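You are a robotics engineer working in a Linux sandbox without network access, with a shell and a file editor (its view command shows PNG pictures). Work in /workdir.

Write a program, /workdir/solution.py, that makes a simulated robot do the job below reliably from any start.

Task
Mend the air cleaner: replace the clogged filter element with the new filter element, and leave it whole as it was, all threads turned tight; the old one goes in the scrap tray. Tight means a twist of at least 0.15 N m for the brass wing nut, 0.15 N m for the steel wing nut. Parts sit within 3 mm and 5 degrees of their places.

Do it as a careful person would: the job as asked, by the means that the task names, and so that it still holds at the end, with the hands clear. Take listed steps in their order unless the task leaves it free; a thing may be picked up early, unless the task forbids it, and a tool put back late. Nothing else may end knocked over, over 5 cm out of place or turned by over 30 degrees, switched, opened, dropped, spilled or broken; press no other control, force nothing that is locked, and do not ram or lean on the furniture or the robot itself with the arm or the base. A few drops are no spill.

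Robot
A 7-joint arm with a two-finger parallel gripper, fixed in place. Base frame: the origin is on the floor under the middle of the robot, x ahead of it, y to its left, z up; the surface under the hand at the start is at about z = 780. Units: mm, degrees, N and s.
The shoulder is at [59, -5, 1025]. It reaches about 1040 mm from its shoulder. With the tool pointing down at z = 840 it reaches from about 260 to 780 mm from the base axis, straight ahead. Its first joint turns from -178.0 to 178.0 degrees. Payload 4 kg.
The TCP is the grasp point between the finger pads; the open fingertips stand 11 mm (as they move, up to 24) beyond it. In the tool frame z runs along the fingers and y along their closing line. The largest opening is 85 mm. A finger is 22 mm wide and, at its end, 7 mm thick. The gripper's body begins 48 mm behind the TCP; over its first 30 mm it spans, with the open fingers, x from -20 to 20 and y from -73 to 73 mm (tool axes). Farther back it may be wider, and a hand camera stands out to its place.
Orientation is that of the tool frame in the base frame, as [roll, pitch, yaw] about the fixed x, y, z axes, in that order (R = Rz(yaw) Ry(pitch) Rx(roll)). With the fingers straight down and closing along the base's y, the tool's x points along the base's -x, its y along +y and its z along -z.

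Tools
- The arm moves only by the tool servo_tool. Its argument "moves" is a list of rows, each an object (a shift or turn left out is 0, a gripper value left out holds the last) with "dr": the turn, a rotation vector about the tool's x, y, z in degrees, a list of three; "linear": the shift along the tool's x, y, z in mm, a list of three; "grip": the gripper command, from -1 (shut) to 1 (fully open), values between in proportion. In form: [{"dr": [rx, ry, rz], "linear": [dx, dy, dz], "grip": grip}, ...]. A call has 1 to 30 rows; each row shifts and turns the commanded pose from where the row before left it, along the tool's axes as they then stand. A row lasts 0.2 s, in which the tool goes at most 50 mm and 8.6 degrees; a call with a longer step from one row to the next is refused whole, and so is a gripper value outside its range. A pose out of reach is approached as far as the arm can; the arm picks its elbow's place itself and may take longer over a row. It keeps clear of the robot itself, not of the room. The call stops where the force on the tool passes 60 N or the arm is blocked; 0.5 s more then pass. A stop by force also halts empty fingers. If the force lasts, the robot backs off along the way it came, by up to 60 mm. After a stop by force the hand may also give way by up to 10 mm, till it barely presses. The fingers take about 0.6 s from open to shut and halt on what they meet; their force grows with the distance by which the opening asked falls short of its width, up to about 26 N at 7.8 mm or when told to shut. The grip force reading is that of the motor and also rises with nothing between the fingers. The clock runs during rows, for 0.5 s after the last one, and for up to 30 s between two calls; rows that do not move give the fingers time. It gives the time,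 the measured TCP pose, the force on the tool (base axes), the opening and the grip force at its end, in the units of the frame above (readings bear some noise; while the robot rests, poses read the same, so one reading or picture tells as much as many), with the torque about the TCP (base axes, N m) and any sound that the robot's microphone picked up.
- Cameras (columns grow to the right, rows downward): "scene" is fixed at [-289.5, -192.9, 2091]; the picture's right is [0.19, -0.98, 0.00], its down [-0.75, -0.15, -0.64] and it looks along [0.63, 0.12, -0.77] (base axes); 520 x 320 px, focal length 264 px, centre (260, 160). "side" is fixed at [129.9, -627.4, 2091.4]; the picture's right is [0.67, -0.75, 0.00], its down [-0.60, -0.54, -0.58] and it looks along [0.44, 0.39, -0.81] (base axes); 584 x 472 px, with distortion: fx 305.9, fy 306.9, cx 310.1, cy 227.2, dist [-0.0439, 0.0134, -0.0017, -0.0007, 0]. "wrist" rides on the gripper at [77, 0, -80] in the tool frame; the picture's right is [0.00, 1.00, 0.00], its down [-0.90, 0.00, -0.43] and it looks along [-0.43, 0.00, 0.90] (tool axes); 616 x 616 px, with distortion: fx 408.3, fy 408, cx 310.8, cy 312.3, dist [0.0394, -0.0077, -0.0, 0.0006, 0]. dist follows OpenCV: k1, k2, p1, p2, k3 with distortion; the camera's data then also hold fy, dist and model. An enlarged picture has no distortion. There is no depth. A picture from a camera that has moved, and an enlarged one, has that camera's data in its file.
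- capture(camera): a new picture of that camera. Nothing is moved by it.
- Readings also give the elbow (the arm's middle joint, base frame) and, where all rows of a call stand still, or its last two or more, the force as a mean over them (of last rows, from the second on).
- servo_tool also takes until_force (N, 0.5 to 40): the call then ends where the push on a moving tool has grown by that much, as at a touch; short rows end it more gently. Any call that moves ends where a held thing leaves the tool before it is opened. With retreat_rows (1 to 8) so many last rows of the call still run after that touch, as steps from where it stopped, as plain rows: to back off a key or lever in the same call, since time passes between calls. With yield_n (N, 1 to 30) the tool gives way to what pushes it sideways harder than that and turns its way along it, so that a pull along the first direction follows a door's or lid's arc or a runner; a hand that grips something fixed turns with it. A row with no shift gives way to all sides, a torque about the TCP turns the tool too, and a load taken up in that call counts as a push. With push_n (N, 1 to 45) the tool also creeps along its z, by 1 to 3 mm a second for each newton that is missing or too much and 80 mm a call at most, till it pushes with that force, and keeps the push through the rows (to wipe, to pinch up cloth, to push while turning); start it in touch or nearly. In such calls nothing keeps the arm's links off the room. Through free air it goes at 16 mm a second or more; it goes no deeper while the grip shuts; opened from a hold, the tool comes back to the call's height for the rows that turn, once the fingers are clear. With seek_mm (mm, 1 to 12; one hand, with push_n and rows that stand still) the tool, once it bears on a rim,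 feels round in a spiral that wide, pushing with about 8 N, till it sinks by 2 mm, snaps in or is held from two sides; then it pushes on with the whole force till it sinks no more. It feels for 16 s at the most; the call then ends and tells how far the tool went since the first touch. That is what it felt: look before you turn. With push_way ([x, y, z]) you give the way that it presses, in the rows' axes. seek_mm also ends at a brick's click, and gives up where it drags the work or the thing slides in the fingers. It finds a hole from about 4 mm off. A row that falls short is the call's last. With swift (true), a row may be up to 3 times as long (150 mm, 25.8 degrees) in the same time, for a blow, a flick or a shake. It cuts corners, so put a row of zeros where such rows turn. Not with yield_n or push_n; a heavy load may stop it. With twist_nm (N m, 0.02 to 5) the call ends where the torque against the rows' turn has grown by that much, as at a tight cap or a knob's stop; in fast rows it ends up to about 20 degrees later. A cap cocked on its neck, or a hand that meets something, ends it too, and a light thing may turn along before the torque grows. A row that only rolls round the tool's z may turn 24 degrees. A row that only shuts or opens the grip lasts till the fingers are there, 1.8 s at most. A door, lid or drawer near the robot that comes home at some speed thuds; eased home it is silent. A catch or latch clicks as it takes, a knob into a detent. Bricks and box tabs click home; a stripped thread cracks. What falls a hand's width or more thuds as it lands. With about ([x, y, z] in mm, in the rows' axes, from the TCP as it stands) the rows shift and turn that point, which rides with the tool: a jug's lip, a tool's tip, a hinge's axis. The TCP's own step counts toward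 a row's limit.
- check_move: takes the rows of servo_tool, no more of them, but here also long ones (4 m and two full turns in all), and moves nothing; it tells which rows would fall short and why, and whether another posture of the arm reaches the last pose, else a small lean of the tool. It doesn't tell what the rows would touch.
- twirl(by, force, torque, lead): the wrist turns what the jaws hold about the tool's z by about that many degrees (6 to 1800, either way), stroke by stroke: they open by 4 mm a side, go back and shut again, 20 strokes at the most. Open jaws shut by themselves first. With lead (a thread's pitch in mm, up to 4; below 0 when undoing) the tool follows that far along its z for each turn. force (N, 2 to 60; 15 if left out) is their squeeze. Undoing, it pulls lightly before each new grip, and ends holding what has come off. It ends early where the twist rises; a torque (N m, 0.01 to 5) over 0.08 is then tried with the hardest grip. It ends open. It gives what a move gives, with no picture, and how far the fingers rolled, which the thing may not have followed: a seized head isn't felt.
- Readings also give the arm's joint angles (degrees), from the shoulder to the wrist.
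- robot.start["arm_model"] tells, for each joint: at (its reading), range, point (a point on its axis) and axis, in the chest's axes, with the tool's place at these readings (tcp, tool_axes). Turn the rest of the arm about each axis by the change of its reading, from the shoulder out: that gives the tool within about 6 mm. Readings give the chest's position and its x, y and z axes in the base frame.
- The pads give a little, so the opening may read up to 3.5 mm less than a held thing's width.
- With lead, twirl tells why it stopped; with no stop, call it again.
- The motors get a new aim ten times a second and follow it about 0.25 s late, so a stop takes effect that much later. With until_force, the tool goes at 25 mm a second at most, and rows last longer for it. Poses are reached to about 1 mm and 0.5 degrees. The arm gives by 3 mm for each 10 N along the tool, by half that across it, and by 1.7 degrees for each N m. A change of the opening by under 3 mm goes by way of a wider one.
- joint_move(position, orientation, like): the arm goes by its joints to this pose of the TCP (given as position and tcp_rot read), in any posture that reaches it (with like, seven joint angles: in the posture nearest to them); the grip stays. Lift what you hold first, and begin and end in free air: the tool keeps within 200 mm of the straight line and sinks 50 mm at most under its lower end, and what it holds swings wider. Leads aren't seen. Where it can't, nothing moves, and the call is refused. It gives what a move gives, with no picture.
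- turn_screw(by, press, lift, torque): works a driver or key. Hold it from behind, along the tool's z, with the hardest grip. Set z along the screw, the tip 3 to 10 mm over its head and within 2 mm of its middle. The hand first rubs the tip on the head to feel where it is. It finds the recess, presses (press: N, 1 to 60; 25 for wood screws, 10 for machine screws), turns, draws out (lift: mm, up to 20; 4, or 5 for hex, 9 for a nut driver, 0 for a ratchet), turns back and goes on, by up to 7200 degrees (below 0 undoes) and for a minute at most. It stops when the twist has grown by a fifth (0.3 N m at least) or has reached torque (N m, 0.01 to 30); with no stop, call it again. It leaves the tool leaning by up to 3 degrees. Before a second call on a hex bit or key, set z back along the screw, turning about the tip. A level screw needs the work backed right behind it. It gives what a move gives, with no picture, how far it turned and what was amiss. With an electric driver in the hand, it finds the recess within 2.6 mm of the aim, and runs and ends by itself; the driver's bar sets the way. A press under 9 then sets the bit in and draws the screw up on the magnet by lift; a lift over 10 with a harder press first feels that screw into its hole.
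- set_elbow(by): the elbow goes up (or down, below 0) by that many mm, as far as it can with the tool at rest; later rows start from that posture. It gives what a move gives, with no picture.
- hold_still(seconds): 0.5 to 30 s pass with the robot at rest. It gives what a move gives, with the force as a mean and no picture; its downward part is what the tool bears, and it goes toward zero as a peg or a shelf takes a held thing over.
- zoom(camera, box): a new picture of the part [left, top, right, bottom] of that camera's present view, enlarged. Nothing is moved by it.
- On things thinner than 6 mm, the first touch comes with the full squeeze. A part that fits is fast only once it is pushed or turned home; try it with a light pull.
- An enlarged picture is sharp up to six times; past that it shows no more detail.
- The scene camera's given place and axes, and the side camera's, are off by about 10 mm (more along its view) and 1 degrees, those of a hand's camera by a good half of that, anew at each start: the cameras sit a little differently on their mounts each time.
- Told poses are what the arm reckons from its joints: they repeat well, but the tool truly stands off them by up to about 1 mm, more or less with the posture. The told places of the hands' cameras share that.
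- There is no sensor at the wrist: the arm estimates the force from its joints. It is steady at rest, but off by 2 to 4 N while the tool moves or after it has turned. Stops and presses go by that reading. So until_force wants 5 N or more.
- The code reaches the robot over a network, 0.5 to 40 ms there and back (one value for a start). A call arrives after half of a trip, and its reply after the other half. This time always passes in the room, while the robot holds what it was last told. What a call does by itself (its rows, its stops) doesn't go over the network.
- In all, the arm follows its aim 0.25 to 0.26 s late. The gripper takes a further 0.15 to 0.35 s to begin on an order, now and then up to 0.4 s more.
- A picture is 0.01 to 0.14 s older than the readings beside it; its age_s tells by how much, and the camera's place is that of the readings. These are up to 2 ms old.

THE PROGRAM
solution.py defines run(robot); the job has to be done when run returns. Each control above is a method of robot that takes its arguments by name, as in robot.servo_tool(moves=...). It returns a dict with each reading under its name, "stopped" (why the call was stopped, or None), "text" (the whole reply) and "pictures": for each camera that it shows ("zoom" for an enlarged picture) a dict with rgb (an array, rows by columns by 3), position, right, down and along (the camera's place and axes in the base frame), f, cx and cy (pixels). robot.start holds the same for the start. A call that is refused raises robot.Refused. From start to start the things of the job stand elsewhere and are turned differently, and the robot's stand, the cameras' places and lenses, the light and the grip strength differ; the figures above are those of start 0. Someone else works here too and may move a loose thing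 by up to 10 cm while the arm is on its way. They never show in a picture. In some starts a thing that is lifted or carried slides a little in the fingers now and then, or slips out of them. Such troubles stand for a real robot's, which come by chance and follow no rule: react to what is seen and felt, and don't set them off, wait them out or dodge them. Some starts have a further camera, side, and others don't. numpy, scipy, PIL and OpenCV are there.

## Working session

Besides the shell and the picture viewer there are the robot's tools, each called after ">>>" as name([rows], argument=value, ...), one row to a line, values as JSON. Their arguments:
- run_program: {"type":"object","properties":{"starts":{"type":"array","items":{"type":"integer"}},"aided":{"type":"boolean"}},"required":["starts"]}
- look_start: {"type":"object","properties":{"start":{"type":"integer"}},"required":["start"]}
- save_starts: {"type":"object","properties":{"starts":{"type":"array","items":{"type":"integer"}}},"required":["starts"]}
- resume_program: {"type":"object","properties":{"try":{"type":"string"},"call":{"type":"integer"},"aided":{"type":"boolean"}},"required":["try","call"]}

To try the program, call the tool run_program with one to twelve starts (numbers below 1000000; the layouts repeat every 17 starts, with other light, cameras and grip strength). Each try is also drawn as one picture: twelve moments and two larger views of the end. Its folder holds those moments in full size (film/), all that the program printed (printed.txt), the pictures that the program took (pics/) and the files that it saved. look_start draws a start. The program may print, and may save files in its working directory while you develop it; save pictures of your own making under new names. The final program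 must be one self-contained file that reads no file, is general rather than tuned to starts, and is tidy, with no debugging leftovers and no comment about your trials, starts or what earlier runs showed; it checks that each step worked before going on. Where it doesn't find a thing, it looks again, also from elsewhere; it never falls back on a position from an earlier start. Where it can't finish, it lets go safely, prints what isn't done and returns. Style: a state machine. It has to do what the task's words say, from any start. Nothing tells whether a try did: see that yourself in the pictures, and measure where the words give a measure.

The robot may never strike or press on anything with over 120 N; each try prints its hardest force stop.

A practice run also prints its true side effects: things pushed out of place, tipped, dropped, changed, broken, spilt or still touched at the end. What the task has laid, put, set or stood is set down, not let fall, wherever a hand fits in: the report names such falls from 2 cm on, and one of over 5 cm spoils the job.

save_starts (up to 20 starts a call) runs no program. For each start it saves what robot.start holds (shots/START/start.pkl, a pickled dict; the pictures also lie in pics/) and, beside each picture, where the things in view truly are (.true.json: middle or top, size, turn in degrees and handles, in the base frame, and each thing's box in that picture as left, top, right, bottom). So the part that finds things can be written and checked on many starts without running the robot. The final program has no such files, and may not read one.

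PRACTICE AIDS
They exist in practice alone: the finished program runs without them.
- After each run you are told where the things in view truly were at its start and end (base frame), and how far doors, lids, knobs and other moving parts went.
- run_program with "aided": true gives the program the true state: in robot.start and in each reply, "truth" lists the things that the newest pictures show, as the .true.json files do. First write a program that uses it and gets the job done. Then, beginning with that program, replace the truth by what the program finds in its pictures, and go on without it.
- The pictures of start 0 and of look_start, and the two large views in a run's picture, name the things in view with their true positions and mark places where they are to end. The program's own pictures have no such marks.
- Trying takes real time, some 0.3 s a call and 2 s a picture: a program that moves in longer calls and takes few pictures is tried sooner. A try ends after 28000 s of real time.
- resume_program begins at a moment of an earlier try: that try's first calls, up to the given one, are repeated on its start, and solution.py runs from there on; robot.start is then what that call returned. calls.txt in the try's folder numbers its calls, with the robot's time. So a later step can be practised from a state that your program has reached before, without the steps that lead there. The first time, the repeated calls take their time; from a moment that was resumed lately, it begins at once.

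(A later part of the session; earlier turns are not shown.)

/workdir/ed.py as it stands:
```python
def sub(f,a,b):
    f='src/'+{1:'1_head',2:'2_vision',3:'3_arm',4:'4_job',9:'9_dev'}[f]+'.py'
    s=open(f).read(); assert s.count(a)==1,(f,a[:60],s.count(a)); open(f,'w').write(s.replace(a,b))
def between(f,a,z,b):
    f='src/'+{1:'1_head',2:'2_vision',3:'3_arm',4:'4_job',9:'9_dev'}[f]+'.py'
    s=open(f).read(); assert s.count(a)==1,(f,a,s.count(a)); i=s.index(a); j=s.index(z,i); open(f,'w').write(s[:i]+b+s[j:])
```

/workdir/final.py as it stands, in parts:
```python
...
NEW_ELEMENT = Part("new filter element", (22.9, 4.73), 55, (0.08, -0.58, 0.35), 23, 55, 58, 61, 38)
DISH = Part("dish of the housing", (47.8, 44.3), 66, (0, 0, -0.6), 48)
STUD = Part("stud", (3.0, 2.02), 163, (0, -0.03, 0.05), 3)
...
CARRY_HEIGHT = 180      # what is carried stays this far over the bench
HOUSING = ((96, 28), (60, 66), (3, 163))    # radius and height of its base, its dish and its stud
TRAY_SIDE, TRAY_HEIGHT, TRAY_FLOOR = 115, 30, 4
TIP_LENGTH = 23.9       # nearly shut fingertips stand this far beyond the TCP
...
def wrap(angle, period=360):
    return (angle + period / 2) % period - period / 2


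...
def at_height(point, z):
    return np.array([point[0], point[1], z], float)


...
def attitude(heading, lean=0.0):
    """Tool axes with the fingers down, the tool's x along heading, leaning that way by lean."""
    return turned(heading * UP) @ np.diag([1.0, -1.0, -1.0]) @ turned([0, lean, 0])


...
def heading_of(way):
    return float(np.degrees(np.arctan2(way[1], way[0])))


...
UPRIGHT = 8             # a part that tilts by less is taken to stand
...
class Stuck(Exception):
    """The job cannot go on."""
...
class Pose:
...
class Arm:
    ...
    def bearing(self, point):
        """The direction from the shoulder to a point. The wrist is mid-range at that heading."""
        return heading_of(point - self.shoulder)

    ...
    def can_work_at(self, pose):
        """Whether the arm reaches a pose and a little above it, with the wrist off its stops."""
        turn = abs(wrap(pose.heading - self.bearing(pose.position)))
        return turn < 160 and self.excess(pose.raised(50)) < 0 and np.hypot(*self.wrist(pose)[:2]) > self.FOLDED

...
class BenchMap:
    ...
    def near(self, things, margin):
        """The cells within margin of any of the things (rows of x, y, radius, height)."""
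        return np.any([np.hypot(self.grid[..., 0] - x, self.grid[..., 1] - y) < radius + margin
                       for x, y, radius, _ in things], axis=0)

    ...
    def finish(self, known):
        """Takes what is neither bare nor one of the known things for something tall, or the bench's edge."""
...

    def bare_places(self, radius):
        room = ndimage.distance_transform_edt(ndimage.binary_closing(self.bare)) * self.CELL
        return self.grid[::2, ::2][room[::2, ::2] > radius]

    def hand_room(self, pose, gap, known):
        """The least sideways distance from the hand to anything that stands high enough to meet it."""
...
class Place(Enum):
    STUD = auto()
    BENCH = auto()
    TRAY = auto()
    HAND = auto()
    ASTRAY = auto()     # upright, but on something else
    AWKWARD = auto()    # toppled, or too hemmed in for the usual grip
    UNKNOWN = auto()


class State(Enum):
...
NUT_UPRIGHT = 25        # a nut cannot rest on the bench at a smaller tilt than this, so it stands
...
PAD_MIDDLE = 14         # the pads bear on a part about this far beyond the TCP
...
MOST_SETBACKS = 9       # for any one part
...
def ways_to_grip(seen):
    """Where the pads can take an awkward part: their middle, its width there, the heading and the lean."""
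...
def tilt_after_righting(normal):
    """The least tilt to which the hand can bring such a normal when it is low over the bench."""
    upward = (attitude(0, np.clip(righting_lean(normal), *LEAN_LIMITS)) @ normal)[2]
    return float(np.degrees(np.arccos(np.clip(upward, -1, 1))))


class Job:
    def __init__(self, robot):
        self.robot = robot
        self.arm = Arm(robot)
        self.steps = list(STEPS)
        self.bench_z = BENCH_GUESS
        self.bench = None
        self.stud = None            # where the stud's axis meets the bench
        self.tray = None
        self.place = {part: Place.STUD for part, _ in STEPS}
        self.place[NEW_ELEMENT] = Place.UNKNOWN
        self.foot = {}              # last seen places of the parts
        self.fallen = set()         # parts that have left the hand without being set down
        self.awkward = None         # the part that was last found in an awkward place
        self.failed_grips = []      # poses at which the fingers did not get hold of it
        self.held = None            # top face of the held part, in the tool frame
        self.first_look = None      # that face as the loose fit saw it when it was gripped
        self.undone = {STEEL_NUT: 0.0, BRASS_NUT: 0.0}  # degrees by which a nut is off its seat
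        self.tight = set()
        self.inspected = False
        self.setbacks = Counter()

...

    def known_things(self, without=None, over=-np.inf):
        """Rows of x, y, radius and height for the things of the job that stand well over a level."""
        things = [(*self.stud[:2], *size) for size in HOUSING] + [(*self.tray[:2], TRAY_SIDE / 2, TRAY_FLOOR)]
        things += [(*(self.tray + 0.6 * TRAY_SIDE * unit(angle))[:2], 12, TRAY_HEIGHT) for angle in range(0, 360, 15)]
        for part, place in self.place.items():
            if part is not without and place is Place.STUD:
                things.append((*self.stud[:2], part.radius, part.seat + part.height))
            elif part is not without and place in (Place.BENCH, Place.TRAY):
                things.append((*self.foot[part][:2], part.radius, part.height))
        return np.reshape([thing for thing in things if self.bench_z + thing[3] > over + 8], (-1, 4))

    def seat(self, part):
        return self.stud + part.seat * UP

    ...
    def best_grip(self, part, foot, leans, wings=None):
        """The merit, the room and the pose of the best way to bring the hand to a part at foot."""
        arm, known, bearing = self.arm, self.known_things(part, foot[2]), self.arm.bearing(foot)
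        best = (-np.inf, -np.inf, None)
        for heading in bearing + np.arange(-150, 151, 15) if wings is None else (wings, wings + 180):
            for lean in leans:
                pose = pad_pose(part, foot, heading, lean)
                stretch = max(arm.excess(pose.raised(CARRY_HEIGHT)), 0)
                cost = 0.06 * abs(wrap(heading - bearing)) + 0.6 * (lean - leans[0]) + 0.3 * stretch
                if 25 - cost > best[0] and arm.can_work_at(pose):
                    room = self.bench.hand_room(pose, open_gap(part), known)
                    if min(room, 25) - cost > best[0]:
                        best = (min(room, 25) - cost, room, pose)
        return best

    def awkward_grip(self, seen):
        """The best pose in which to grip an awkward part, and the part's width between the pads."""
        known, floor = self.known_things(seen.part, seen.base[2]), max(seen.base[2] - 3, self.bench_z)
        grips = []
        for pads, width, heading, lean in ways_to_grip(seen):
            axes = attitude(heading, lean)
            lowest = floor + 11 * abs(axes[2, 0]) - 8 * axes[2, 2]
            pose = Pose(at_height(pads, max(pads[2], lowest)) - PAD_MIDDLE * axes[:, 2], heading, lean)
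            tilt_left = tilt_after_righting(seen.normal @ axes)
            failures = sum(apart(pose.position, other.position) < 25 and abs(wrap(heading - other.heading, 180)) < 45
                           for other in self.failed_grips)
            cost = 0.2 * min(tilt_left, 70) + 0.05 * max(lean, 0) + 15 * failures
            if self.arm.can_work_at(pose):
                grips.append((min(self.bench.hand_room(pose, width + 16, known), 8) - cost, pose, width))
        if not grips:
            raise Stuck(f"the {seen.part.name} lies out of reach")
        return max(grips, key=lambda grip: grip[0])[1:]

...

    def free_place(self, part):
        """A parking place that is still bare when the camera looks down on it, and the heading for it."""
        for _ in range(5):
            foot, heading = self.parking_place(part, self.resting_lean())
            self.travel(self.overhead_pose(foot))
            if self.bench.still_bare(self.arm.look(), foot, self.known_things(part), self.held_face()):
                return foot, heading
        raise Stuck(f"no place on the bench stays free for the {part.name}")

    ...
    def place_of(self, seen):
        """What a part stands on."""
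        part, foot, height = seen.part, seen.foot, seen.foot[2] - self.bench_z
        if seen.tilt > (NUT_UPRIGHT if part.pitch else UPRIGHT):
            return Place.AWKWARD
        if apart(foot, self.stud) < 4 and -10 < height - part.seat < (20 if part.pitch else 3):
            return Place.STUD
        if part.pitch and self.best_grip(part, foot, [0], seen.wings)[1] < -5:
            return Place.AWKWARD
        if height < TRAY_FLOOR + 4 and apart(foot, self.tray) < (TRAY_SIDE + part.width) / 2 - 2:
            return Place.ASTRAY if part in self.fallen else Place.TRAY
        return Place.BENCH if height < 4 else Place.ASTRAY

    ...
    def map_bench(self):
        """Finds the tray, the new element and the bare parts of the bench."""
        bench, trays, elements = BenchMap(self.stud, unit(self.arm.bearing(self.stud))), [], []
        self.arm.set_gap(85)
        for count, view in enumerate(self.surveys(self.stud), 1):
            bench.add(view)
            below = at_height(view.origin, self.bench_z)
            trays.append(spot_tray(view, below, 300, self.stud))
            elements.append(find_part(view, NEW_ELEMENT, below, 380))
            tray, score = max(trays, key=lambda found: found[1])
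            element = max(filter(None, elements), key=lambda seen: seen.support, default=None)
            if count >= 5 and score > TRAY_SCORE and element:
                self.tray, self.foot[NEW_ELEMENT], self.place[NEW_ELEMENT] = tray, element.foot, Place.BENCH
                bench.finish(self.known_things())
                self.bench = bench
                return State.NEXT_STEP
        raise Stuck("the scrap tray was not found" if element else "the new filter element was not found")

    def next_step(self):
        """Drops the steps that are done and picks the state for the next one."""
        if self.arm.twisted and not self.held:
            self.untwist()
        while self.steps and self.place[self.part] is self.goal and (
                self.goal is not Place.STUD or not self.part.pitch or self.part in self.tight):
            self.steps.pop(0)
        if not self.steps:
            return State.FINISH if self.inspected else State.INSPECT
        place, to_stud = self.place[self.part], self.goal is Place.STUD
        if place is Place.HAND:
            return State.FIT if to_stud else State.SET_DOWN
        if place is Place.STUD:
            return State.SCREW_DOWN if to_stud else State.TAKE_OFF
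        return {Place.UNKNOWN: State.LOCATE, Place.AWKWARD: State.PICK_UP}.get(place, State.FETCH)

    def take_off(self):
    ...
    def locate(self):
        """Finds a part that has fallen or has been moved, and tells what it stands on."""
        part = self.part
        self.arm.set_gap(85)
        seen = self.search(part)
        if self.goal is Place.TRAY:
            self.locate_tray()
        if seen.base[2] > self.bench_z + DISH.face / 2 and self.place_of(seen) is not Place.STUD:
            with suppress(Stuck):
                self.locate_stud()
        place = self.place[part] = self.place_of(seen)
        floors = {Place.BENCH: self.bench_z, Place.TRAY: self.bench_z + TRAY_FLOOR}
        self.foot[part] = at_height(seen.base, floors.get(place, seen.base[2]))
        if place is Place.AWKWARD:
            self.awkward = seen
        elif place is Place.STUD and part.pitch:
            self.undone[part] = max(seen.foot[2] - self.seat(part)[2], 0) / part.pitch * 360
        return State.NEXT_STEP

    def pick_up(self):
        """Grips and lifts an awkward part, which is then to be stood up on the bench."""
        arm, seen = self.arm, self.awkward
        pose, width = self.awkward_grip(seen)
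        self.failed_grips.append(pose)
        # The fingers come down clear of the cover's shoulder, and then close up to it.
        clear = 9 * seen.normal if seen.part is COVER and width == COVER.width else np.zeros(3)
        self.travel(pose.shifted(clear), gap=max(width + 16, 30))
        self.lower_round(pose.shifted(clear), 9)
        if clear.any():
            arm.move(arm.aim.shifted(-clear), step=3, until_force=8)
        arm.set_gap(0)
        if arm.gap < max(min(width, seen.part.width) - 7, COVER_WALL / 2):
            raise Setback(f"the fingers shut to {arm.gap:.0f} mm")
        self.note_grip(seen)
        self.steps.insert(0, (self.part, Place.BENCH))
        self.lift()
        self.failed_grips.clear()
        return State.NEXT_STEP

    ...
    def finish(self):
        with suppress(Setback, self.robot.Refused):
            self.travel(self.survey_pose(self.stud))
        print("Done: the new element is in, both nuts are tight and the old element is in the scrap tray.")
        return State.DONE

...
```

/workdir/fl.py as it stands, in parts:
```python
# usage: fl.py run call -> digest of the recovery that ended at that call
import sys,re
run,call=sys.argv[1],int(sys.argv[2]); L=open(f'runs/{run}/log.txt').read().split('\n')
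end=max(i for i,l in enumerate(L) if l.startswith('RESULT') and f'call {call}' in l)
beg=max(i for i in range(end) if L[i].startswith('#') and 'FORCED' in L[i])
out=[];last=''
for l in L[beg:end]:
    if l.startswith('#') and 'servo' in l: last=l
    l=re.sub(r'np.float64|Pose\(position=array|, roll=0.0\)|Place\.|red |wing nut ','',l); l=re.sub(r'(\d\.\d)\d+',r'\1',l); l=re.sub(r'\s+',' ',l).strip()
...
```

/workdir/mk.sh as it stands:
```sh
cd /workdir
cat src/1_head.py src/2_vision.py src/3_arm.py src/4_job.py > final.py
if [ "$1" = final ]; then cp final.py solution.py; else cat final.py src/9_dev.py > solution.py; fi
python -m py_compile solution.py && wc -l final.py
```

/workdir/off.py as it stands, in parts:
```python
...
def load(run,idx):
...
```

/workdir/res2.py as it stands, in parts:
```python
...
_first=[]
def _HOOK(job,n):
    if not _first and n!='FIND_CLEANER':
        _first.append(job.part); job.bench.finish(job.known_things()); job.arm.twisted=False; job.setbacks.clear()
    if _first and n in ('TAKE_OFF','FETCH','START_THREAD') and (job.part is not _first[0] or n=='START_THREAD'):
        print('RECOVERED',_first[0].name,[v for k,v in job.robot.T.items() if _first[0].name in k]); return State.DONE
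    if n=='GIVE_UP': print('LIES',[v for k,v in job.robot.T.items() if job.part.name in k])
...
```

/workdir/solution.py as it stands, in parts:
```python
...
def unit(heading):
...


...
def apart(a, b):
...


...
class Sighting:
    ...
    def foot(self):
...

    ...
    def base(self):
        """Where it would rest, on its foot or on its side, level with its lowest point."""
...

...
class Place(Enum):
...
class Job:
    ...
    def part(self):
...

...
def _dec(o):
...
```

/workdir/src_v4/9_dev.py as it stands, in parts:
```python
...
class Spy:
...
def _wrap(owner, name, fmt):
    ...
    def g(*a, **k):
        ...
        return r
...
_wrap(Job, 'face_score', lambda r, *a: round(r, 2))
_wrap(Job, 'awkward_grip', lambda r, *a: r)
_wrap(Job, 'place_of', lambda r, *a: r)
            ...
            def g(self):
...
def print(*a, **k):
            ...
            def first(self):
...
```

View /workdir/v/m.png

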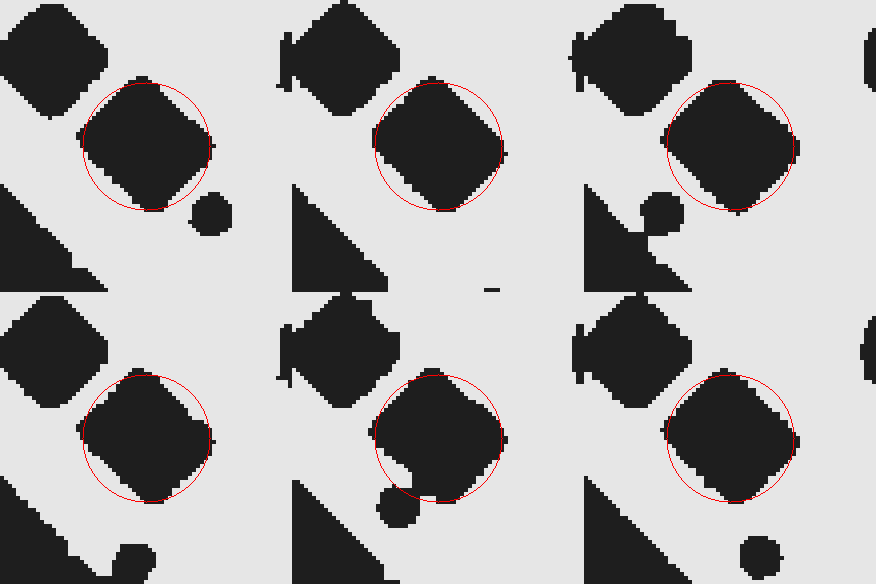

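```bash
cd /workdir && python - <<'E'
import json,glob
d=json.load(open('/workdir/shots/2/pics/000_scene.true.json'))
L=d if isinstance(d,list) else d.get('things',d)
for t in L: print({k:v for k,v in t.items() if k not in('box',)})
E
grep -n "^#.*pic" runs/036_start2/log.txt | sed -n 48,62p; ls runs/036_start2/pics | grep png | sed -n 50,70p | tr '\n' ' '
```

```text
{'name': 'new filter element', 'centre': [665.0, -178.0, 807.0], 'size': [46.0, 46.0, 55.0], 'yaw': 143.0, 'tilt': 0, 'foot_top_z': [780.0, 835.0]}
{'name': 'red cover', 'centre': [566.0, -283.0, 885.0], 'size': [86.0, 86.0, 94.0], 'yaw': -135.0, 'tilt': 0, 'foot_top_z': [838.0, 932.0]}
{'name': 'steel wing nut', 'centre': [566.0, -283.0, 942.0], 'size': [40.0, 18.0, 20.0], 'yaw': -135.0, 'tilt': 0, 'foot_top_z': [932.0, 952.0]}
{'name': 'air scrap', 'top': [424.0, -410.0, 784.0], 'size': [109.0, 109.0], 'yaw': -135.0}
436:#229 zoom pic48 [210, 218, 395, 403]
438:#231 zoom pic49 [369, 201, 552, 384]
440:#233 zoom pic50 [55, 199, 239, 383]
467:#242 zoom pic51 [212, 217, 395, 401]
469:#244 zoom pic52 [368, 202, 549, 383]
471:#246 zoom pic53 [55, 198, 239, 383]
499:#254 zoom pic54 [212, 218, 395, 401]
501:#256 zoom pic55 [368, 200, 550, 382]
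503:#258 zoom pic56 [56, 199, 240, 383]
530:#267 zoom pic57 [211, 224, 396, 410]
532:#269 zoom pic58 [368, 208, 549, 389]
534:#271 zoom pic59 [56, 207, 240, 391]
563:#279 zoom pic60 [209, 226, 393, 411]
565:#281 zoom pic61 [366, 207, 547, 388]
567:#283 zoom pic62 [59, 209, 241, 392]
262_zoom.png 272_zoom.png 274_zoom.png 276_zoom.png 286_zoom.png 288_zoom.png 290_zoom.png 299_zoom.png 301_zoom.png 303_zoom.png 313_zoom.png 315_zoom.png 317_zoom.png 325_zoom.png 328_zoom.png 330_zoom.png 339_zoom.png 341_zoom.png 345_zoom.png 353_zoom.png 357_zoom.png 
```

```bash
cd /workdir && cat p.py; python - <<'E'
import cv2,numpy as np
P='/workdir/runs/036_start2/pics/'
ims=[cv2.resize(cv2.imread(P+n),(460,460),interpolation=cv2.INTER_AREA) for n in ('033_wrist.png','286_zoom.png','288_zoom.png','290_zoom.png')]
cv2.imwrite('/workdir/v/m.png',np.vstack([np.hstack(ims[:2]),np.hstack(ims[2:])]))
E
python fl.py 036_start2 300 900; python fl.py 036_start9 635 700;  python fl.py 036_start14 308 700; python fl.py 036_start15 760 700
```

```text
import sys
from off import *
cols,w=int(sys.argv[1]),int(sys.argv[2]); ims=[];ls=[]
for a in sys.argv[3:]:
    r,ns=a.split(':'); 
    for n in ns.split(','): ims.append(pic(r,int(n))['rgb']); ls.append(r[-3:]+':'+n)
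show(ims,cols,w,ls)
036_start2 300 !a move was FORCED DROP @[499.2, -236.0, 984.7]gap0.0 
L189 steel foot[ 499.7 -216.8 779.4] tilt0.0 sup0.8 w154 AWKWARD (([ 499.7, -216.8, 802.4]), heading=334.0, lean=0, (17.7)) !the fingers do not get down round it @[501.4, -217.4, 817.4]gap33.5 
L202 steel foot[ 500.0 -217. 780.2 ] tilt0.0 sup0.6 w154 AWKWARD (([ 500.0, -217. , 803.2 ]), heading=274.0, lean=0, (37.5)) !the fingers do not get down round it @[500.9, -216.9, 840.6]gap54.0 
L213 steel foot[ 500.0 -216.6 779.8] tilt0.0 sup0.7 w154 AWKWARD (([ 500.0, -216.6, 802.8]), heading=334.0, lean=0, (17.7)) !the fingers do not get down round it @[501.4, -217.4, 817.5]gap34.5 
L226 steel foot[ 500.1 -216.8 780.0] tilt0.0 sup0.6 w154 AWKWARD (([ 500.1, -216.8, 803.0]), heading=214.0, lean=0, (37.5)) !the fingers do not get down round it @[499.6, -215.8, 823.7]gap53.5 
L239 steel foot[ 500.1 -216.9 780.1 ] tilt0.0 sup0.6 w154 AWKWARD ((
036_start9 635 !a move was FORCED DROP @[446.5, -237.3, 984.2]gap0.0 
L524 brass foot[ 424.2 -239.5 778.3] tilt0.0 sup0.6 w130 AWKWARD (([ 419.7, -237.9, 804.2]), heading=340.0, lean=20, (20.9)) !the fingers do not get down round it @[419.8, -238.5, 820.2]gap37.2 
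L537 brass foot[ 424.4 -239.7 778.6] tilt0.0 sup0.7 w130 AWKWARD (([ 419.9, -238.0, 804.2]), heading=340.0, lean=20, (20.9)) !the fingers do not get down round it @[418.6, -238.0, 819.8]gap37.6 
L550 brass foot[ 424.9 -239.7 778.4] tilt0.0 sup0.7 w130 AWKWARD (([ 423.3, -230.8, 803.7]), heading=280.0, lean=40, (20.9)) !the fingers do not get down round it @[423.2, -231.5, 818.4]gap37.6 
L563 brass foot[ 424.1 -239.4 779.2 ] tilt0.0 sup0.7 w130 AW
036_start14 308 !a move was FORCED DROP @[417.4, -335.0, 984.3]gap0.0 
L201 steel foot[ 391.7 -336.3 780.0] tilt0.0 sup0.6 w140 steel foot[ 391.7 -336.6 780.3] tilt0.0 sup0.6 w140 AWKWARD (([ 388.0, -333.6 , 804.5]), heading=320.0, lean=20, (17.7)) !the fingers do not get down round it @[389.2, -334.9, 821.4]gap33.6 
L220 steel foot[ 391.5 -336.5 779.9] tilt0.0 sup0.7 w140 AWKWARD (([ 387.8, -333.5, 804.5]), heading=320.0, lean=20, (17.7)) !the fingers do not get down round it @[389.7, -335.0, 818.9]gap34.5 
L233 steel foot[ 391.8 -336.4 780.1] tilt0.0 sup0.7 w140 AWKWARD (([ 391.8, -336.4, 803.1]), heading=200.0, lean=0, (37.5)) !the fingers do not get down round it @[392.5, -336.9, 825.7]gap53.1 
L246 ste
036_start15 760 !a move was FORCED DROP @[520.1, -307.8, 984.0]gap0.0 
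L666 brass foot[ 518.3 -293.0 778.2 ] tilt0.0 sup0.7 w60 AWKWARD (([ 515.9, -288.9, 804.3]), heading=300.0, lean=20, (32.3)) !the fingers do not get down round it @[517.3, -292.6, 867.9]gap48.5 
L677 brass foot[ 518. -292.9 778.3] tilt0.0 sup0.7 w60 AWKWARD (([ 515.6 , -288.8, 804.3]), heading=300.0, lean=20, (32.3)) !the fingers do not get down round it @[517.8, -292.3, 858.1]gap48.5 
L688 brass foot[ 518.2 -293.0 778.4] tilt0.0 sup0.7 w60 AWKWARD (([ 509.2, -293.0, 803.8]), heading=360.0, lean=40, (32.3)) !the fingers do not get down round it @[512.7, -293.7, 858.1]gap48.0 
L699 brass foot[ 517.9 -293.2 778.4] tilt0.0 sup0.6 w60 AWKWAR
```

View /workdir/v/m.png

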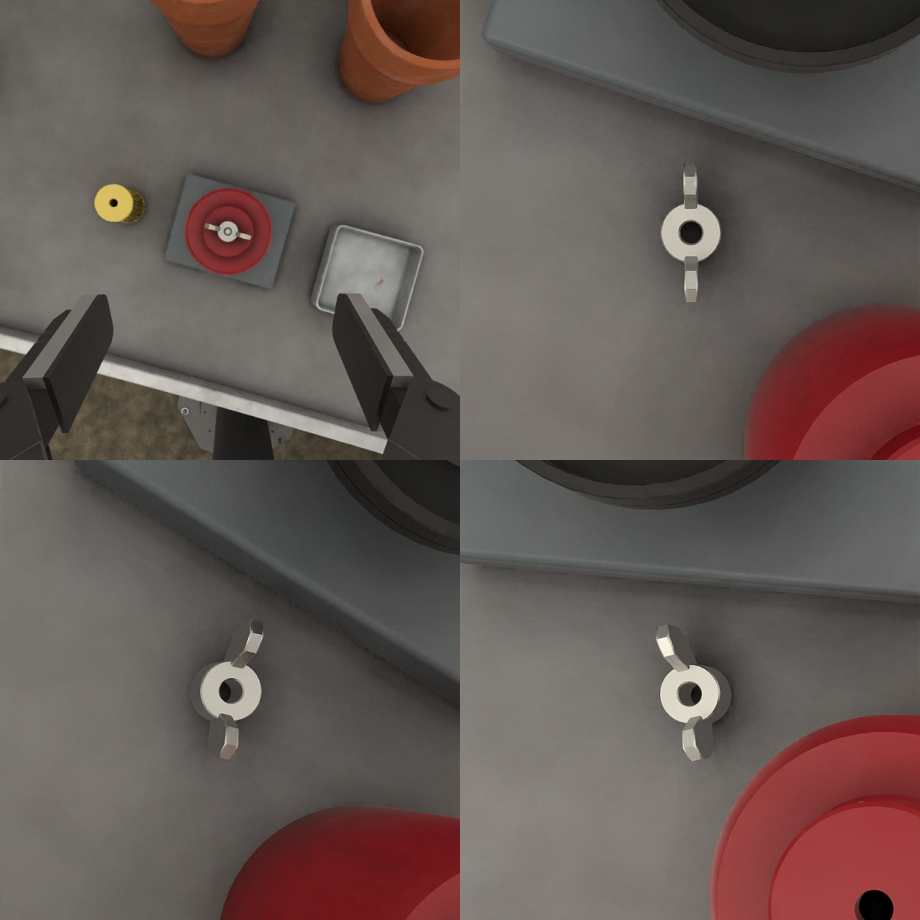

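```bash
cd /workdir && cat > t22.py <<'E'
import sys,glob,pickle,zlib,os,re
os.makedirs('/tmp/w',exist_ok=True); here=os.getcwd(); os.chdir('/tmp/w')
exec(open(here+'/solution.py').read()); os.chdir(here)
def load(r,c,s):
    n,e=pickle.loads(zlib.decompress(open(f'runs/{r}/st_{c}_{s}.z','rb').read())); return _dec(e)
if __name__=='__main__':
  for a in sys.argv[1:]:
    r,c=a.split(':'); c=int(c)
    log=open(f'runs/{r}/log.txt').read()
    drop=max(int(n) for n in re.findall(r'^#(\d+) .*FORCED',log,re.M) if int(n)<c)
    cs=sorted(int(f.split('st_')[-1].split('_')[0]) for f in glob.glob(f'runs/{r}/st_*_PICK_UP.z')); cs=[x for x in cs if drop<x<c]
    if not cs: print(a,'no pickup'); continue
    j=load(r,cs[0],'PICK_UP'); s=j.awkward
    uv=lambda p: np.round([(p-j.stud)@unit(45),(p-j.stud)@unit(-45)]).astype(int).tolist()
    print(a,'pickup',cs[0],s.part.name,'tilt %.0f'%s.tilt,'uv',uv(s.base),'z%.0f'%(s.base[2]-780),[(p.name[:5],pl.name[:2],round(apart(j.foot[p],s.base))) for p,pl in j.place.items() if p is not s.part and pl is not Place.STUD and apart(j.foot[p],s.base)<160])
E
python t22.py 036_start2:300 036_start9:635 036_start14:308 036_start15:760 036_start5:708 036_start2:824 036_start11:547 036_start14:796 036_start11:670 036_start14:930 036_start15:270; python fl.py 036_start5 708 1100
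```

```text
036_start2:300 pickup 196 steel wing nut tilt 0 uv [0, -93] z-1 [('red c', 'BE', 87), ('brass', 'BE', 128)]
036_start9:635 pickup 531 brass wing nut tilt 0 uv [-20, -81] z-2 [('new f', 'BE', 65)]
036_start14:308 pickup 214 steel wing nut tilt 0 uv [-11, -85] z0 [('brass', 'BE', 149), ('new f', 'BE', 53)]
036_start15:760 pickup 673 brass wing nut tilt 0 uv [10, -76] z-2 [('steel', 'UN', 108), ('red c', 'UN', 79), ('new f', 'BE', 150)]
036_start5:708 pickup 444 brass wing nut tilt 89 uv [303, -60] z-1 [('new f', 'BE', 89)]
036_start2:824 pickup 729 brass wing nut tilt 90 uv [-9, -83] z0 [('steel', 'UN', 13), ('red c', 'UN', 23)]
036_start11:547 pickup 292 red cover tilt 93 uv [-35, -108] z-3 [('steel', 'BE', 60), ('brass', 'BE', 55)]
036_start14:796 pickup 674 red cover tilt 91 uv [92, -108] z1 [('steel', 'UN', 105), ('new f', 'BE', 59)]
036_start11:670 pickup 570 brass wing nut tilt 84 uv [-24, -71] z-1 [('steel', 'BE', 84)]
036_start14:930 pickup 827 brass wing nut tilt 110 uv [-42, -103] z-2 [('steel', 'UN', 36), ('red c', 'UN', 133), ('new f', 'BE', 76)]
036_start15:270 no pickup
036_start5 708 !a move was FORCED DROP @[443.3, -371.1, 984.9]gap0.0 
L423 x x brass foot[ 657.2 -167.6 787.4] tilt89.1 sup0.7 w88 AWKWARD (([ 661.5 , -167.8 , 804.5]), heading=-1.8, lean=20, (35.0)) !it does not stand where it was put @[357.1, -370.8, 849.4]gap35.5 
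L485 brass foot[ 353.9 -376.5 790.5] tilt111.4 sup0.7 w135 AWKWARD (([ 360.7, -370.2 , 802.1 ]), heading=-46.7, lean=0, 20) !it does not stand where it was put @[358.7, -372.7, 849.6]gap36.5 
L510 brass foot[ 352.3 -374.8 790.8] tilt111.8 sup0.7 w126 AWKWARD (([ 360.2, -369.9, 802.1 ]), heading=-57.8, lean=0, 20) !it does not stand where it was put @[357.8, -372.3, 849.6]gap35.5 
L535 brass foot[ 352.4 -375.7 790.4] tilt112.1 sup0.7 w126 AWKWARD (([ 360.2, -370.6, 802.1]), heading=-56.4, lean=0, 20) !it does not stand where it was put @[358.2, -372.5, 849.5]gap36.5 
L560 brass foot[ 352.5 -375.2 790.7] tilt110.4 sup0.7 w125 AWKWARD (([ 360.4, -370.1, 802.1 ]), heading=-57.3, lean=0, 20) !it does not stand where it was put @[358.7, -372.2, 849.5]gap35.5 
L585 brass foot[ 352.9 -375.0 790.7] tilt110.1 sup0.7 w125 AWKWARD (([ 360.7, -369.
```

```bash
cd /workdir && ls runs/036_start5/st_*PICK_UP* | tr '\n' ' '; cat > t23.py <<'E'
from t22 import *
r,c=sys.argv[1].split(':'); j=load(r,int(c),'PICK_UP'); seen=j.awkward; self=j
known, floor = self.known_things(seen.part, seen.base[2]), max(seen.base[2] - 3, self.bench_z)
print(seen.tilt,heading_of(seen.normal),seen.wings,seen.base)
for pads, width, heading, lean in ways_to_grip(seen):
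    axes = attitude(heading, lean)
    lowest = floor + 11 * abs(axes[2, 0]) - 8 * axes[2, 2]
    pose = Pose(at_height(pads, max(pads[2], lowest)) - PAD_MIDDLE * axes[:, 2], heading, lean)
    print('h%.0f l%.0f w%.0f left%.0f'%(heading,lean,width,tilt_after_righting(seen.normal @ axes)),self.arm.can_work_at(pose),'room%.0f'%self.bench.hand_room(pose, width + 16, known))
E
python t23.py 036_start5:492; grep -n "TRUE brass" runs/036_start5/log.txt | awk -F: '$1>800 && $1<1250' | cut -c1-90 | tail -22
```

```text
runs/036_start5/st_209_PICK_UP.z runs/036_start5/st_327_PICK_UP.z runs/036_start5/st_444_PICK_UP.z runs/036_start5/st_492_PICK_UP.z runs/036_start5/st_517_PICK_UP.z runs/036_start5/st_542_PICK_UP.z runs/036_start5/st_567_PICK_UP.z runs/036_start5/st_592_PICK_UP.z runs/036_start5/st_617_PICK_UP.z runs/036_start5/st_642_PICK_UP.z runs/036_start5/st_667_PICK_UP.z runs/036_start5/st_692_PICK_UP.z runs/036_start5/st_731_PICK_UP.z 111.35458014198116 43.283388288674566 134.6733654361768 [ 360.76 -370.2   778.16]
h43 l-14 w35 left42 True room-17
h43 l0 w35 left56 True room-11
h43 l20 w35 left76 True room-6
h43 l40 w35 left96 True room-6
h223 l-14 w35 left100 True room-8
h223 l0 w35 left86 True room-11
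h223 l20 w35 left66 True room-19
h223 l40 w35 left46 True room-39
h133 l0 w20 left102 False room16
h-47 l0 w20 left102 True room16
1101:      TRUE brass wing nut [360.0, -369.0] 791.0 -57.0 125
1103:      TRUE brass wing nut [360.0, -370.0] 774.0 -57.0 125
1105:      TRUE brass wing nut [360.0, -369.0] 774.0 -57.0 125
1140:      TRUE brass wing nut [363.0, -369.0] 774.0 -61.0 125
1145:      TRUE brass wing nut [363.0, -368.0] 800.0 -61.0 125
1150:      TRUE brass wing nut [362.0, -368.0] 960.0 -61.0 125
1152:      TRUE brass wing nut [309.0, -308.0] 960.0 -55.0 125
1156:      TRUE brass wing nut [360.0, -369.0] 958.0 -55.0 125
1158:      TRUE brass wing nut [361.0, -369.0] 839.0 -55.0 125
1160:      TRUE brass wing nut [360.0, -369.0] 790.0 -55.0 125
1162:      TRUE brass wing nut [361.0, -370.0] 774.0 -55.0 125
1164:      TRUE brass wing nut [360.0, -369.0] 774.0 -56.0 125
1199:      TRUE brass wing nut [363.0, -368.0] 774.0 -60.0 125
1204:      TRUE brass wing nut [363.0, -368.0] 800.0 -60.0 125
1209:      TRUE brass wing nut [363.0, -368.0] 959.0 -60.0 125
1211:      TRUE brass wing nut [310.0, -308.0] 959.0 -55.0 125
1213:      TRUE brass wing nut [309.0, -308.0] 959.0 -55.0 125
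1216:      TRUE brass wing nut [360.0, -368.0] 958.0 -55.0 125
1218:      TRUE brass wing nut [360.0, -368.0] 838.0 -55.0 125
1220:      TRUE brass wing nut [360.0, -368.0] 790.0 -55.0 125
1222:      TRUE brass wing nut [360.0, -369.0] 774.0 -55.0 125
1224:      TRUE brass wing nut [360.0, -369.0] 774.0 -56.0 125
```

```bash
cd /workdir && cat > e2.py <<'E'
from ed import *
sub(1,'''HOUSING = ((96, 28), (60, 66), (3, 163))    # radius and height of its base, its dish and its stud
''','''BASE = (150, 116, 26)   # length, width and height of the housing's base
''')
sub(3,'''    def bare_places(self, radius):
        room = ndimage.distance_transform_edt(ndimage.binary_closing(self.bare)) * self.CELL
        return self.grid[::2, ::2][room[::2, ::2] > radius]
''','''    def heading_of_base(self, centre):
        """The heading at which the housing's base, standing at centre, hides the least of the bare bench."""
        offsets = self.grid[self.bare] - centre
        return min(range(0, 180, 3), key=lambda heading: np.sum(
            (abs(offsets @ unit(heading)) < BASE[0] / 2 + 10) & (abs(offsets @ unit(heading + 90)) < BASE[1] / 2 + 10)))

    def places(self, known):
        """Places on the bench, and how far each is from the nearest thing or edge."""
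        free = ndimage.binary_closing(self.bare) & ~self.near(known, 3)
        room = ndimage.distance_transform_edt(free) * self.CELL
        return self.grid[::2, ::2].reshape(-1, 3), room[::2, ::2].ravel()
''')
between(4,'    def known_things(','    def seat(','''    def known_things(self, *without, over=-np.inf):
        """Rows of x, y, radius and height for the things of the job that stand well over a level."""
        along, across = (size / 2 - 12 for size in BASE[:2])
        things = [(self.stud + a * unit(self.base_heading) + b * unit(self.base_heading + 90), 12, BASE[2])
                  for a in np.linspace(-along, along, 8) for b in np.linspace(-across, across, 6)]
        things += [(self.stud, part.radius + 2, part.face) for part in (DISH, STUD)]
        things += [(self.tray + 0.6 * TRAY_SIDE * unit(angle), 12, TRAY_HEIGHT) for angle in range(0, 360, 15)]
        things.append((self.tray, TRAY_SIDE / 2, TRAY_FLOOR))
        for part, place in self.place.items():
            if part in without:
                continue
            if place is Place.STUD:
                things.append((self.stud, part.radius, part.seat + part.height))
            elif place in (Place.BENCH, Place.TRAY):
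                things.append((self.foot[part], part.radius, part.height))
            elif place is Place.AWKWARD:
                size = np.hypot(part.radius, part.height / 2)
                things.append((self.foot[part], size, self.foot[part][2] - self.bench_z + 1.5 * size))
        return np.reshape([(*place[:2], radius, height) for place, radius, height in things
                           if self.bench_z + height > over + 8], (-1, 4))

''')
sub(4,'self.known_things(part, foot[2]), self.arm.bearing(foot)','self.known_things(part, over=foot[2]), self.arm.bearing(foot)')
between(4,'    def awkward_grip(','    def free_place(','''    def awkward_grip(self, seen, *without):
        """The merit of the best grip on an awkward part, its pose, and the part's width between the pads."""
        known, floor = self.known_things(seen.part, *without, over=seen.base[2]), max(seen.base[2] - 3, self.bench_z)
        grips = []
        for pads, width, heading, lean in ways_to_grip(seen):
            axes = attitude(heading, lean)
            lowest = floor + 11 * abs(axes[2, 0]) - 8 * axes[2, 2]
            pose = Pose(at_height(pads, max(pads[2], lowest)) - PAD_MIDDLE * axes[:, 2], heading, lean)
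            tilt_left = tilt_after_righting(seen.normal @ axes)
            failures = sum(apart(pose.position, other.position) < 25 and abs(wrap(heading - other.heading, 180)) < 45
                           for other in self.failed_grips)
            cost = 0.2 * min(tilt_left, 70) + 0.05 * max(lean, 0) + 15 * failures
            if self.arm.can_work_at(pose):
                grips.append((min(self.bench.hand_room(pose, width + 16, known), 8) - cost, pose, width))
        if not grips:
            raise Stuck(f"the {seen.part.name} lies out of reach")
        return max(grips, key=lambda grip: grip[0])

    def in_the_way(self, seen):
        """The part on the bench that hinders the grip on an awkward part most, or None."""
        merits = {part: self.awkward_grip(seen, part)[0] for part, place in self.place.items() if place is Place.BENCH}
        merits[None] = self.awkward_grip(seen)[0] + 6
        return max(merits, key=merits.get)

    def parking_place(self, part, lean):
        """A bare place near the cleaner with room for the hand, and the heading to use there."""
        places, clearance = self.bench.places(self.known_things(part))
        out = np.linalg.norm(places[:, :2] - self.arm.shoulder[:2], axis=1)
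        cost = 0.04 * np.linalg.norm(places[:, :2] - self.stud[:2], axis=1) + 0.05 * np.maximum(out - 560, 0)
        if tilt_after_righting(self.held.normal) > NUT_UPRIGHT:     # it may topple and need another grip
            cost += 0.6 * np.maximum(120 - clearance, 0)
        # The hand will have to come to these things while this part is parked.
        awkward = [self.foot[other] for other, place in self.place.items() if place is Place.AWKWARD]
        wanted = part.radius + (105 if part.height > NEW_ELEMENT.hold or awkward else 70)
        for later in (self.tray, self.foot[NEW_ELEMENT], *awkward):
            cost += 0.6 * np.maximum(wanted - np.linalg.norm(places[:, :2] - later[:2], axis=1), 0)
        cost[(clearance < part.radius + 12) | (out < 300) | (out > 690)] = np.inf
        best = (-1000, None, None)
        for index in np.argsort(cost):
            if 25 - cost[index] < best[0]:
                break
            merit, room, pose = self.best_grip(part, places[index], [lean])
            if room > 0 and merit - cost[index] > best[0]:
                best = (merit - cost[index], places[index], pose.heading)
        if best[1] is None:
            raise Stuck(f"there is no room on the bench for the {part.name}")
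        return at_height(best[1], self.bench_z), best[2]

''')
sub(4,'''        self.tray = None
''','''        self.base_heading = 0.0
        self.tray = None
''')
sub(4,'''                bench.finish(self.known_things())
''','''                self.base_heading = bench.heading_of_base(self.stud)
                bench.finish(self.known_things())
''')
sub(4,'''        return {Place.UNKNOWN: State.LOCATE, Place.AWKWARD: State.PICK_UP}.get(place, State.FETCH)
''','''        return State.LOCATE if place in (Place.UNKNOWN, Place.AWKWARD) else State.FETCH
''')
sub(4,'''            self.awkward = seen
        elif place is Place.STUD and part.pitch:
''','''            self.awkward = seen
            return State.PICK_UP
        if place is Place.STUD and part.pitch:
''')
sub(4,'''        """Grips and lifts an awkward part, which is then to be stood up on the bench."""
        arm, seen = self.arm, self.awkward
        pose, width = self.awkward_grip(seen)
''','''        """Grips and lifts an awkward part, to stand it up on the bench; one that hems it in is moved first."""
        arm, seen = self.arm, self.awkward
        neighbour = self.in_the_way(seen)
        if neighbour and self.setbacks[seen.part] < MOST_SETBACKS:
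            self.setbacks[seen.part] += 1
            self.place[neighbour] = Place.ASTRAY
            self.steps.insert(0, (neighbour, Place.BENCH))
            return State.NEXT_STEP
        _, pose, width = self.awkward_grip(seen)
''')
sub(4,'''        if seen.tilt > (NUT_UPRIGHT if part.pitch else UPRIGHT):
            return Place.AWKWARD
        if apart(foot, self.stud) < 4 and -10 < height - part.seat < (20 if part.pitch else 3):
            return Place.STUD
        if part.pitch and self.best_grip(part, foot, [0], seen.wings)[1] < -5:
            return Place.AWKWARD
''','''        if seen.tilt > (NUT_UPRIGHT if part.pitch else UPRIGHT):
            return Place.AWKWARD
        if apart(foot, self.stud) < 4 and -10 < height - part.seat < (20 if part.pitch else 3):
            return Place.STUD
        if part.pitch and self.best_grip(part, foot, [0], seen.wings)[1] < -5:
            return Place.AWKWARD
        if seen.tilt > UPRIGHT and self.setbacks[part] > 1:
            return Place.AWKWARD
''')
sub(4,"    ASTRAY = auto()     # upright, but on something else","    ASTRAY = auto()     # upright, but on something else or in the way")
sub(9,"_wrap(Job, 'awkward_grip', lambda r, *a: r)","_wrap(Job, 'in_the_way', lambda r, j, s: (r and r.name, j.awkward_grip(s)))")
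E
python e2.py && sed -i "s/job.bench.finish(job.known_things());/job.base_heading=job.bench.heading_of_base(job.stud); job.bench.finish(job.known_things());/" res2.py && sh mk.sh && cat smoke.py && cat x_loop.py && cat x_drop.py
```

```text
1725 final.py
import pickle,os,sys
sys.path.insert(0,'/workdir'); os.makedirs('/tmp/smoke',exist_ok=True); os.chdir('/tmp/smoke')
import solution
class R:
    class Refused(Exception): pass
    start=pickle.load(open('/workdir/shots/0/start.pkl','rb'))
    def __getattr__(s,n):
        def f(**k): raise R.Refused('smoke')
        return f
solution.run(R())

_rng = np.random.default_rng()
_armed = [None]; _trial = {}; _res = []
_CYCLE = [STEEL_NUT, COVER, BRASS_NUT] * 3
def print(*a, **k):
    L('PRINT', *a)
    if str(a[0]).startswith(('calls', 'Trace')): _print('; '.join(_res)); _print(*a)
def _truth(job, p):
    t = [v for k, v in job.robot.T.items() if p.name in k]
    return t[0] if t else None
def _HOOK(job, n):
    _armed[0] = None
    if n == 'NEXT_STEP' and job.steps and job.steps[0] == (PLATE, Place.BENCH) and job.place[BRASS_NUT] is Place.BENCH:
        job.steps = [(p, Place.STUD) for p in _CYCLE]
    if n == 'NEXT_STEP' and job.steps[:2] == [(BRASS_NUT, Place.BENCH), (PLATE, Place.BENCH)] and job.place[BRASS_NUT] is Place.BENCH:
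        job.steps = [(p, Place.STUD) for p in _CYCLE]
    if n in ('FETCH', 'PICK_UP') and _trial and 'pose' not in _trial: _trial['pose'] = _truth(job, job.part)
    if n == 'FIT':
        if not _trial: _armed[0] = job
        else:
            _res.append(f"ok {job.part.name[:5]} t{_trial['pose'][3]} z{_trial['pose'][1]:.0f} s{job.setbacks[job.part]}"); L('RESULT', _res[-1])
            _trial.clear(); job.setbacks.clear(); job.steps[0] = (job.part, Place.BENCH); return State.SET_DOWN
    if n == 'INSPECT': return State.DONE
    if n == 'GIVE_UP':
        p = job.part; _res.append(f"FAIL {p.name[:5]} {_trial.get('pose')} now {_truth(job, p)} call {job.robot.n}"); L('RESULT', _res[-1]); _trial.clear()
        job.steps = [s for s in job.steps if s[0] is not p]; job.place[p] = Place.UNKNOWN; job.held = None; job.failed_grips.clear()
        if not job.steps or job.steps[0][1] is not Place.STUD: return State.DONE
        job.arm.set_gap(85); job.withdraw(); return State.NEXT_STEP
def _CALL(s, name, k):
    m = k.get('moves', [])
    if _armed[0] and name == 'servo_tool' and len(k) == 1:
        job = _armed[0]; _armed[0] = None; _trial['part'] = job.part
        arm = job.arm
        arm.move(job.clear_pose(), step=25)
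        goal = job.overhead_pose(job.stud).at(arm.aim.position[2])
        a, b = arm.aim, goal; f = _rng.uniform(0, 0.8)
        mid = Pose(a.position + f * (b.position - a.position), a.heading, a.lean)
        arm.move(mid, step=18)
        way = (b.position - a.position) / max(np.linalg.norm(b.position - a.position), 1) * 18 @ arm.aim.axes
        s._r.servo_tool(moves=[{'linear': way.tolist(), 'grip': 1.0}, {'linear': way.tolist()}, {'linear': way.tolist()}])
        r = dict(s._r.servo_tool(moves=[{'grip': -1.0}])); r['stopped'] = 'FORCED DROP; x'
        return r

_rng = np.random.default_rng()
_armed = [None]
_drops = Counter()
_P = 0.6
def _HOOK(job, n):
    if n in ('SET_DOWN', 'FIT'):
        _armed[0] = job if _rng.random() < _P and _drops[job.part] < 1 and not job.setbacks[job.part] else None
    else:
        _armed[0] = None
    if n == 'GIVE_UP':
        name = job.part.name
        t = [v for k, v in job.robot.T.items() if name in k]
        if t: print('LIES', name, t[0])
def _CALL(s, name, k):
    m = k.get('moves', [])
    if _armed[0] and name == 'servo_tool' and len(k) == 1 and len(m) >= 4 and _rng.random() < 0.6:
        _drops[_armed[0].part] += 1; _armed[0] = None
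        i = int(_rng.integers(0, len(m) - 2)); m = [dict(x) for x in m[:i + 3]]; m[i]['grip'] = 1.0
        s._r.servo_tool(moves=m)
        r = dict(s._r.servo_tool(moves=[{'grip': -1.0}])); r['stopped'] = 'FORCED DROP; x'
        return r
```

```bash
cd /workdir && python - <<'E'
s=open('res2.py').read()
s=s.replace("if _first and n in ('TAKE_OFF','FETCH','START_THREAD') and (job.part is not _first[0] or n=='START_THREAD'):","if _first and (n=='FIT' or n in ('TAKE_OFF','FETCH') and job.part is not _first[0] and job.place[_first[0]] is not Place.AWKWARD):")
open('res2.py','w').write(s)
E
python res2.py 036_start2:196:PICK_UP 036_start9:531:PICK_UP 036_start14:214:PICK_UP 036_start5:492:PICK_UP 036_start11:292:PICK_UP 036_start14:674:PICK_UP 036_start11:570:PICK_UP 036_start15:673:PICK_UP && python smoke.py | tail -3
cat > t24.py <<'E'
from t22 import *
import time
for r,c in (('036_start2',196),('036_start9',531),('036_start14',214),('036_start5',492),('036_start11',292),('036_start14',674),('036_start11',570),('036_start15',673),('036_start2',729),('036_start14',827)):
    j=load(r,c,'PICK_UP'); t=time.time(); j.base_heading=j.bench.heading_of_base(j.stud); j.bench.finish(j.known_things()); n=j.in_the_way(j.awkward); g=j.awkward_grip(j.awkward)
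    print(r,c,j.base_heading,n and n.name,round(g[0],1),round(g[1].heading),g[1].lean,round(g[2]), n and round(j.awkward_grip(j.awkward,n)[0],1),'t%.1f'%(time.time()-t))
E
python t24.py
```

```text
1725 final.py
036_start2 real call 197
036_start9 real call 537
036_start14 real call 215
036_start5 real call 497
036_start11 real call 294
036_start14 real call 680
036_start11 real call 573
036_start15 real call 678
LIES []
Not done: the brass wing nut to the stud.
calls 581 pics 0 cpu 1
036_start2 196 42 red cover -10.8 364 0 24 8.0 t0.2
036_start9 531 42 None -12.8 280 20 21 None t0.1
036_start14 214 42 None -5.1 290 0 24 None t0.1
036_start5 492 48 None -0.5 43 -14 35 None t0.1
036_start11 292 48 None -5.6 317 0 46 None t0.0
036_start14 674 42 None 5.8 121 -25 46 None t0.0
036_start11 570 48 None -33.4 314 20 18 None t0.0
036_start15 673 42 None -10.8 270 0 21 None t0.1
036_start2 729 42 None -43.0 -47 0 20 None t0.0
036_start14 827 42 new filter element -9.2 340 40 35 -0.3 t0.1
```

```bash
cd /workdir && cat > t25.py <<'E'
from t22 import *
def why(b,pose,gap,things):
    position, heading, lean = pose.position, pose.heading, pose.lean
    offsets = things[:, :2] - position[:2]
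    along, across = offsets @ unit(heading)[:2], abs(offsets @ unit(heading + 90)[:2])
    sine, cosine = np.sin(np.radians(lean)), np.cos(np.radians(lean)); best=(np.inf,)
    for k,(back, front, half, under) in enumerate(((-13, 13, gap / 2 + 12, -26), (-20, 20, gap / 2 + 32, 8)) + b.HAND):
        tall = b.z + things[:, 3] > position[2] + under * cosine + min(back * sine, front * sine) - 3
        ends = [x * cosine - z * sine for x in (back, front) for z in (under, under + 40)]
        outside = np.maximum(np.maximum(min(ends) - along, along - max(ends)), 0)
        room = np.where(tall,np.hypot(outside, np.maximum(across - half, 0)) - things[:, 2],np.inf)
        i=room.argmin()
        if room[i]<best[0]: best=(round(room[i]),f'box{k} r{things[i,2]:.0f}h{things[i,3]:.0f}')
    return best
for a in sys.argv[1:]:
    r,c=a.split(':'); j=load(r,int(c),'PICK_UP'); j.base_heading=j.bench.heading_of_base(j.stud); j.bench.finish(j.known_things()); seen=j.awkward; self=j
    others=[p for p,pl in j.place.items() if pl is Place.BENCH]
    for wo in ([],others):
        known, floor = self.known_things(seen.part,*wo, over=seen.base[2]), max(seen.base[2] - 3, self.bench_z); out=[]
        for pads, width, heading, lean in ways_to_grip(seen):
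            axes = attitude(heading, lean)
            lowest = floor + 11 * abs(axes[2, 0]) - 8 * axes[2, 2]
            pose = Pose(at_height(pads, max(pads[2], lowest)) - PAD_MIDDLE * axes[:, 2], heading, lean)
            if self.arm.can_work_at(pose): out.append((*why(j.bench,pose,width+16,np.vstack([j.bench.strange,known])),'h%.0f l%.0f w%.0f'%(heading%360,lean,width)))
        print(a,'all' if not wo else 'none',sorted(out,reverse=True)[:4])
E
python t25.py 036_start9:531 036_start14:214 036_start11:570 036_start15:673 036_start2:729
```

```text
036_start9:531 all [(-12, 'box1 r12h26', 'h280 l20 w21'), (-16, 'box4 r29h122', 'h310 l20 w18'), (-17, 'box2 r50h66', 'h280 l0 w21'), (-17, 'box2 r50h66', 'h100 l0 w21')]
036_start9:531 none [(-10, 'box0 r12h26', 'h10 l0 w32'), (-11, 'box2 r12h26', 'h280 l40 w21'), (-12, 'box1 r12h26', 'h280 l20 w21'), (-12, 'box0 r12h26', 'h10 l40 w32')]
036_start14:214 all [(-5, 'box4 r29h122', 'h290 l0 w24'), (-8, 'box3 r29h122', 'h110 l0 w24'), (-12, 'box1 r12h26', 'h20 l40 w38'), (-13, 'box1 r50h66', 'h20 l20 w38')]
036_start14:214 none [(-2, 'box0 r12h26', 'h290 l40 w24'), (-4, 'box4 r29h122', 'h290 l20 w24'), (-5, 'box4 r29h122', 'h290 l0 w24'), (-5, 'box3 r29h122', 'h170 l0 w24')]
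036_start11:570 all [(-25, 'box4 r29h122', 'h314 l20 w18'), (-26, 'box4 r29h122', 'h314 l0 w18'), (-47, 'box4 r50h66', 'h314 l-14 w18'), (-47, 'box2 r50h66', 'h44 l0 w20')]
036_start11:570 none [(-25, 'box4 r29h122', 'h314 l20 w18'), (-26, 'box4 r29h122', 'h314 l0 w18'), (-47, 'box4 r50h66', 'h314 l-14 w18'), (-47, 'box2 r50h66', 'h44 l0 w20')]
036_start15:673 all [(-11, 'box2 r50h66', 'h270 l0 w21'), (-13, 'box2 r14h220', 'h0 l40 w32'), (-14, 'box5 r14h220', 'h120 l0 w32'), (-14, 'box3 r14h220', 'h270 l20 w21')]
036_start15:673 none [(-11, 'box2 r50h66', 'h270 l0 w21'), (-13, 'box2 r14h220', 'h0 l40 w32'), (-14, 'box5 r14h220', 'h120 l0 w32'), (-14, 'box3 r14h220', 'h270 l20 w21')]
036_start2:729 all [(-28, 'box2 r50h66', 'h43 l40 w35'), (-29, 'box4 r29h122', 'h313 l0 w20'), (-41, 'box2 r50h66', 'h43 l20 w35'), (-42, 'box2 r50h66', 'h43 l0 w35')]
036_start2:729 none [(-28, 'box2 r50h66', 'h43 l40 w35'), (-29, 'box4 r29h122', 'h313 l0 w20'), (-41, 'box2 r50h66', 'h43 l20 w35'), (-42, 'box2 r50h66', 'h43 l0 w35')]
```

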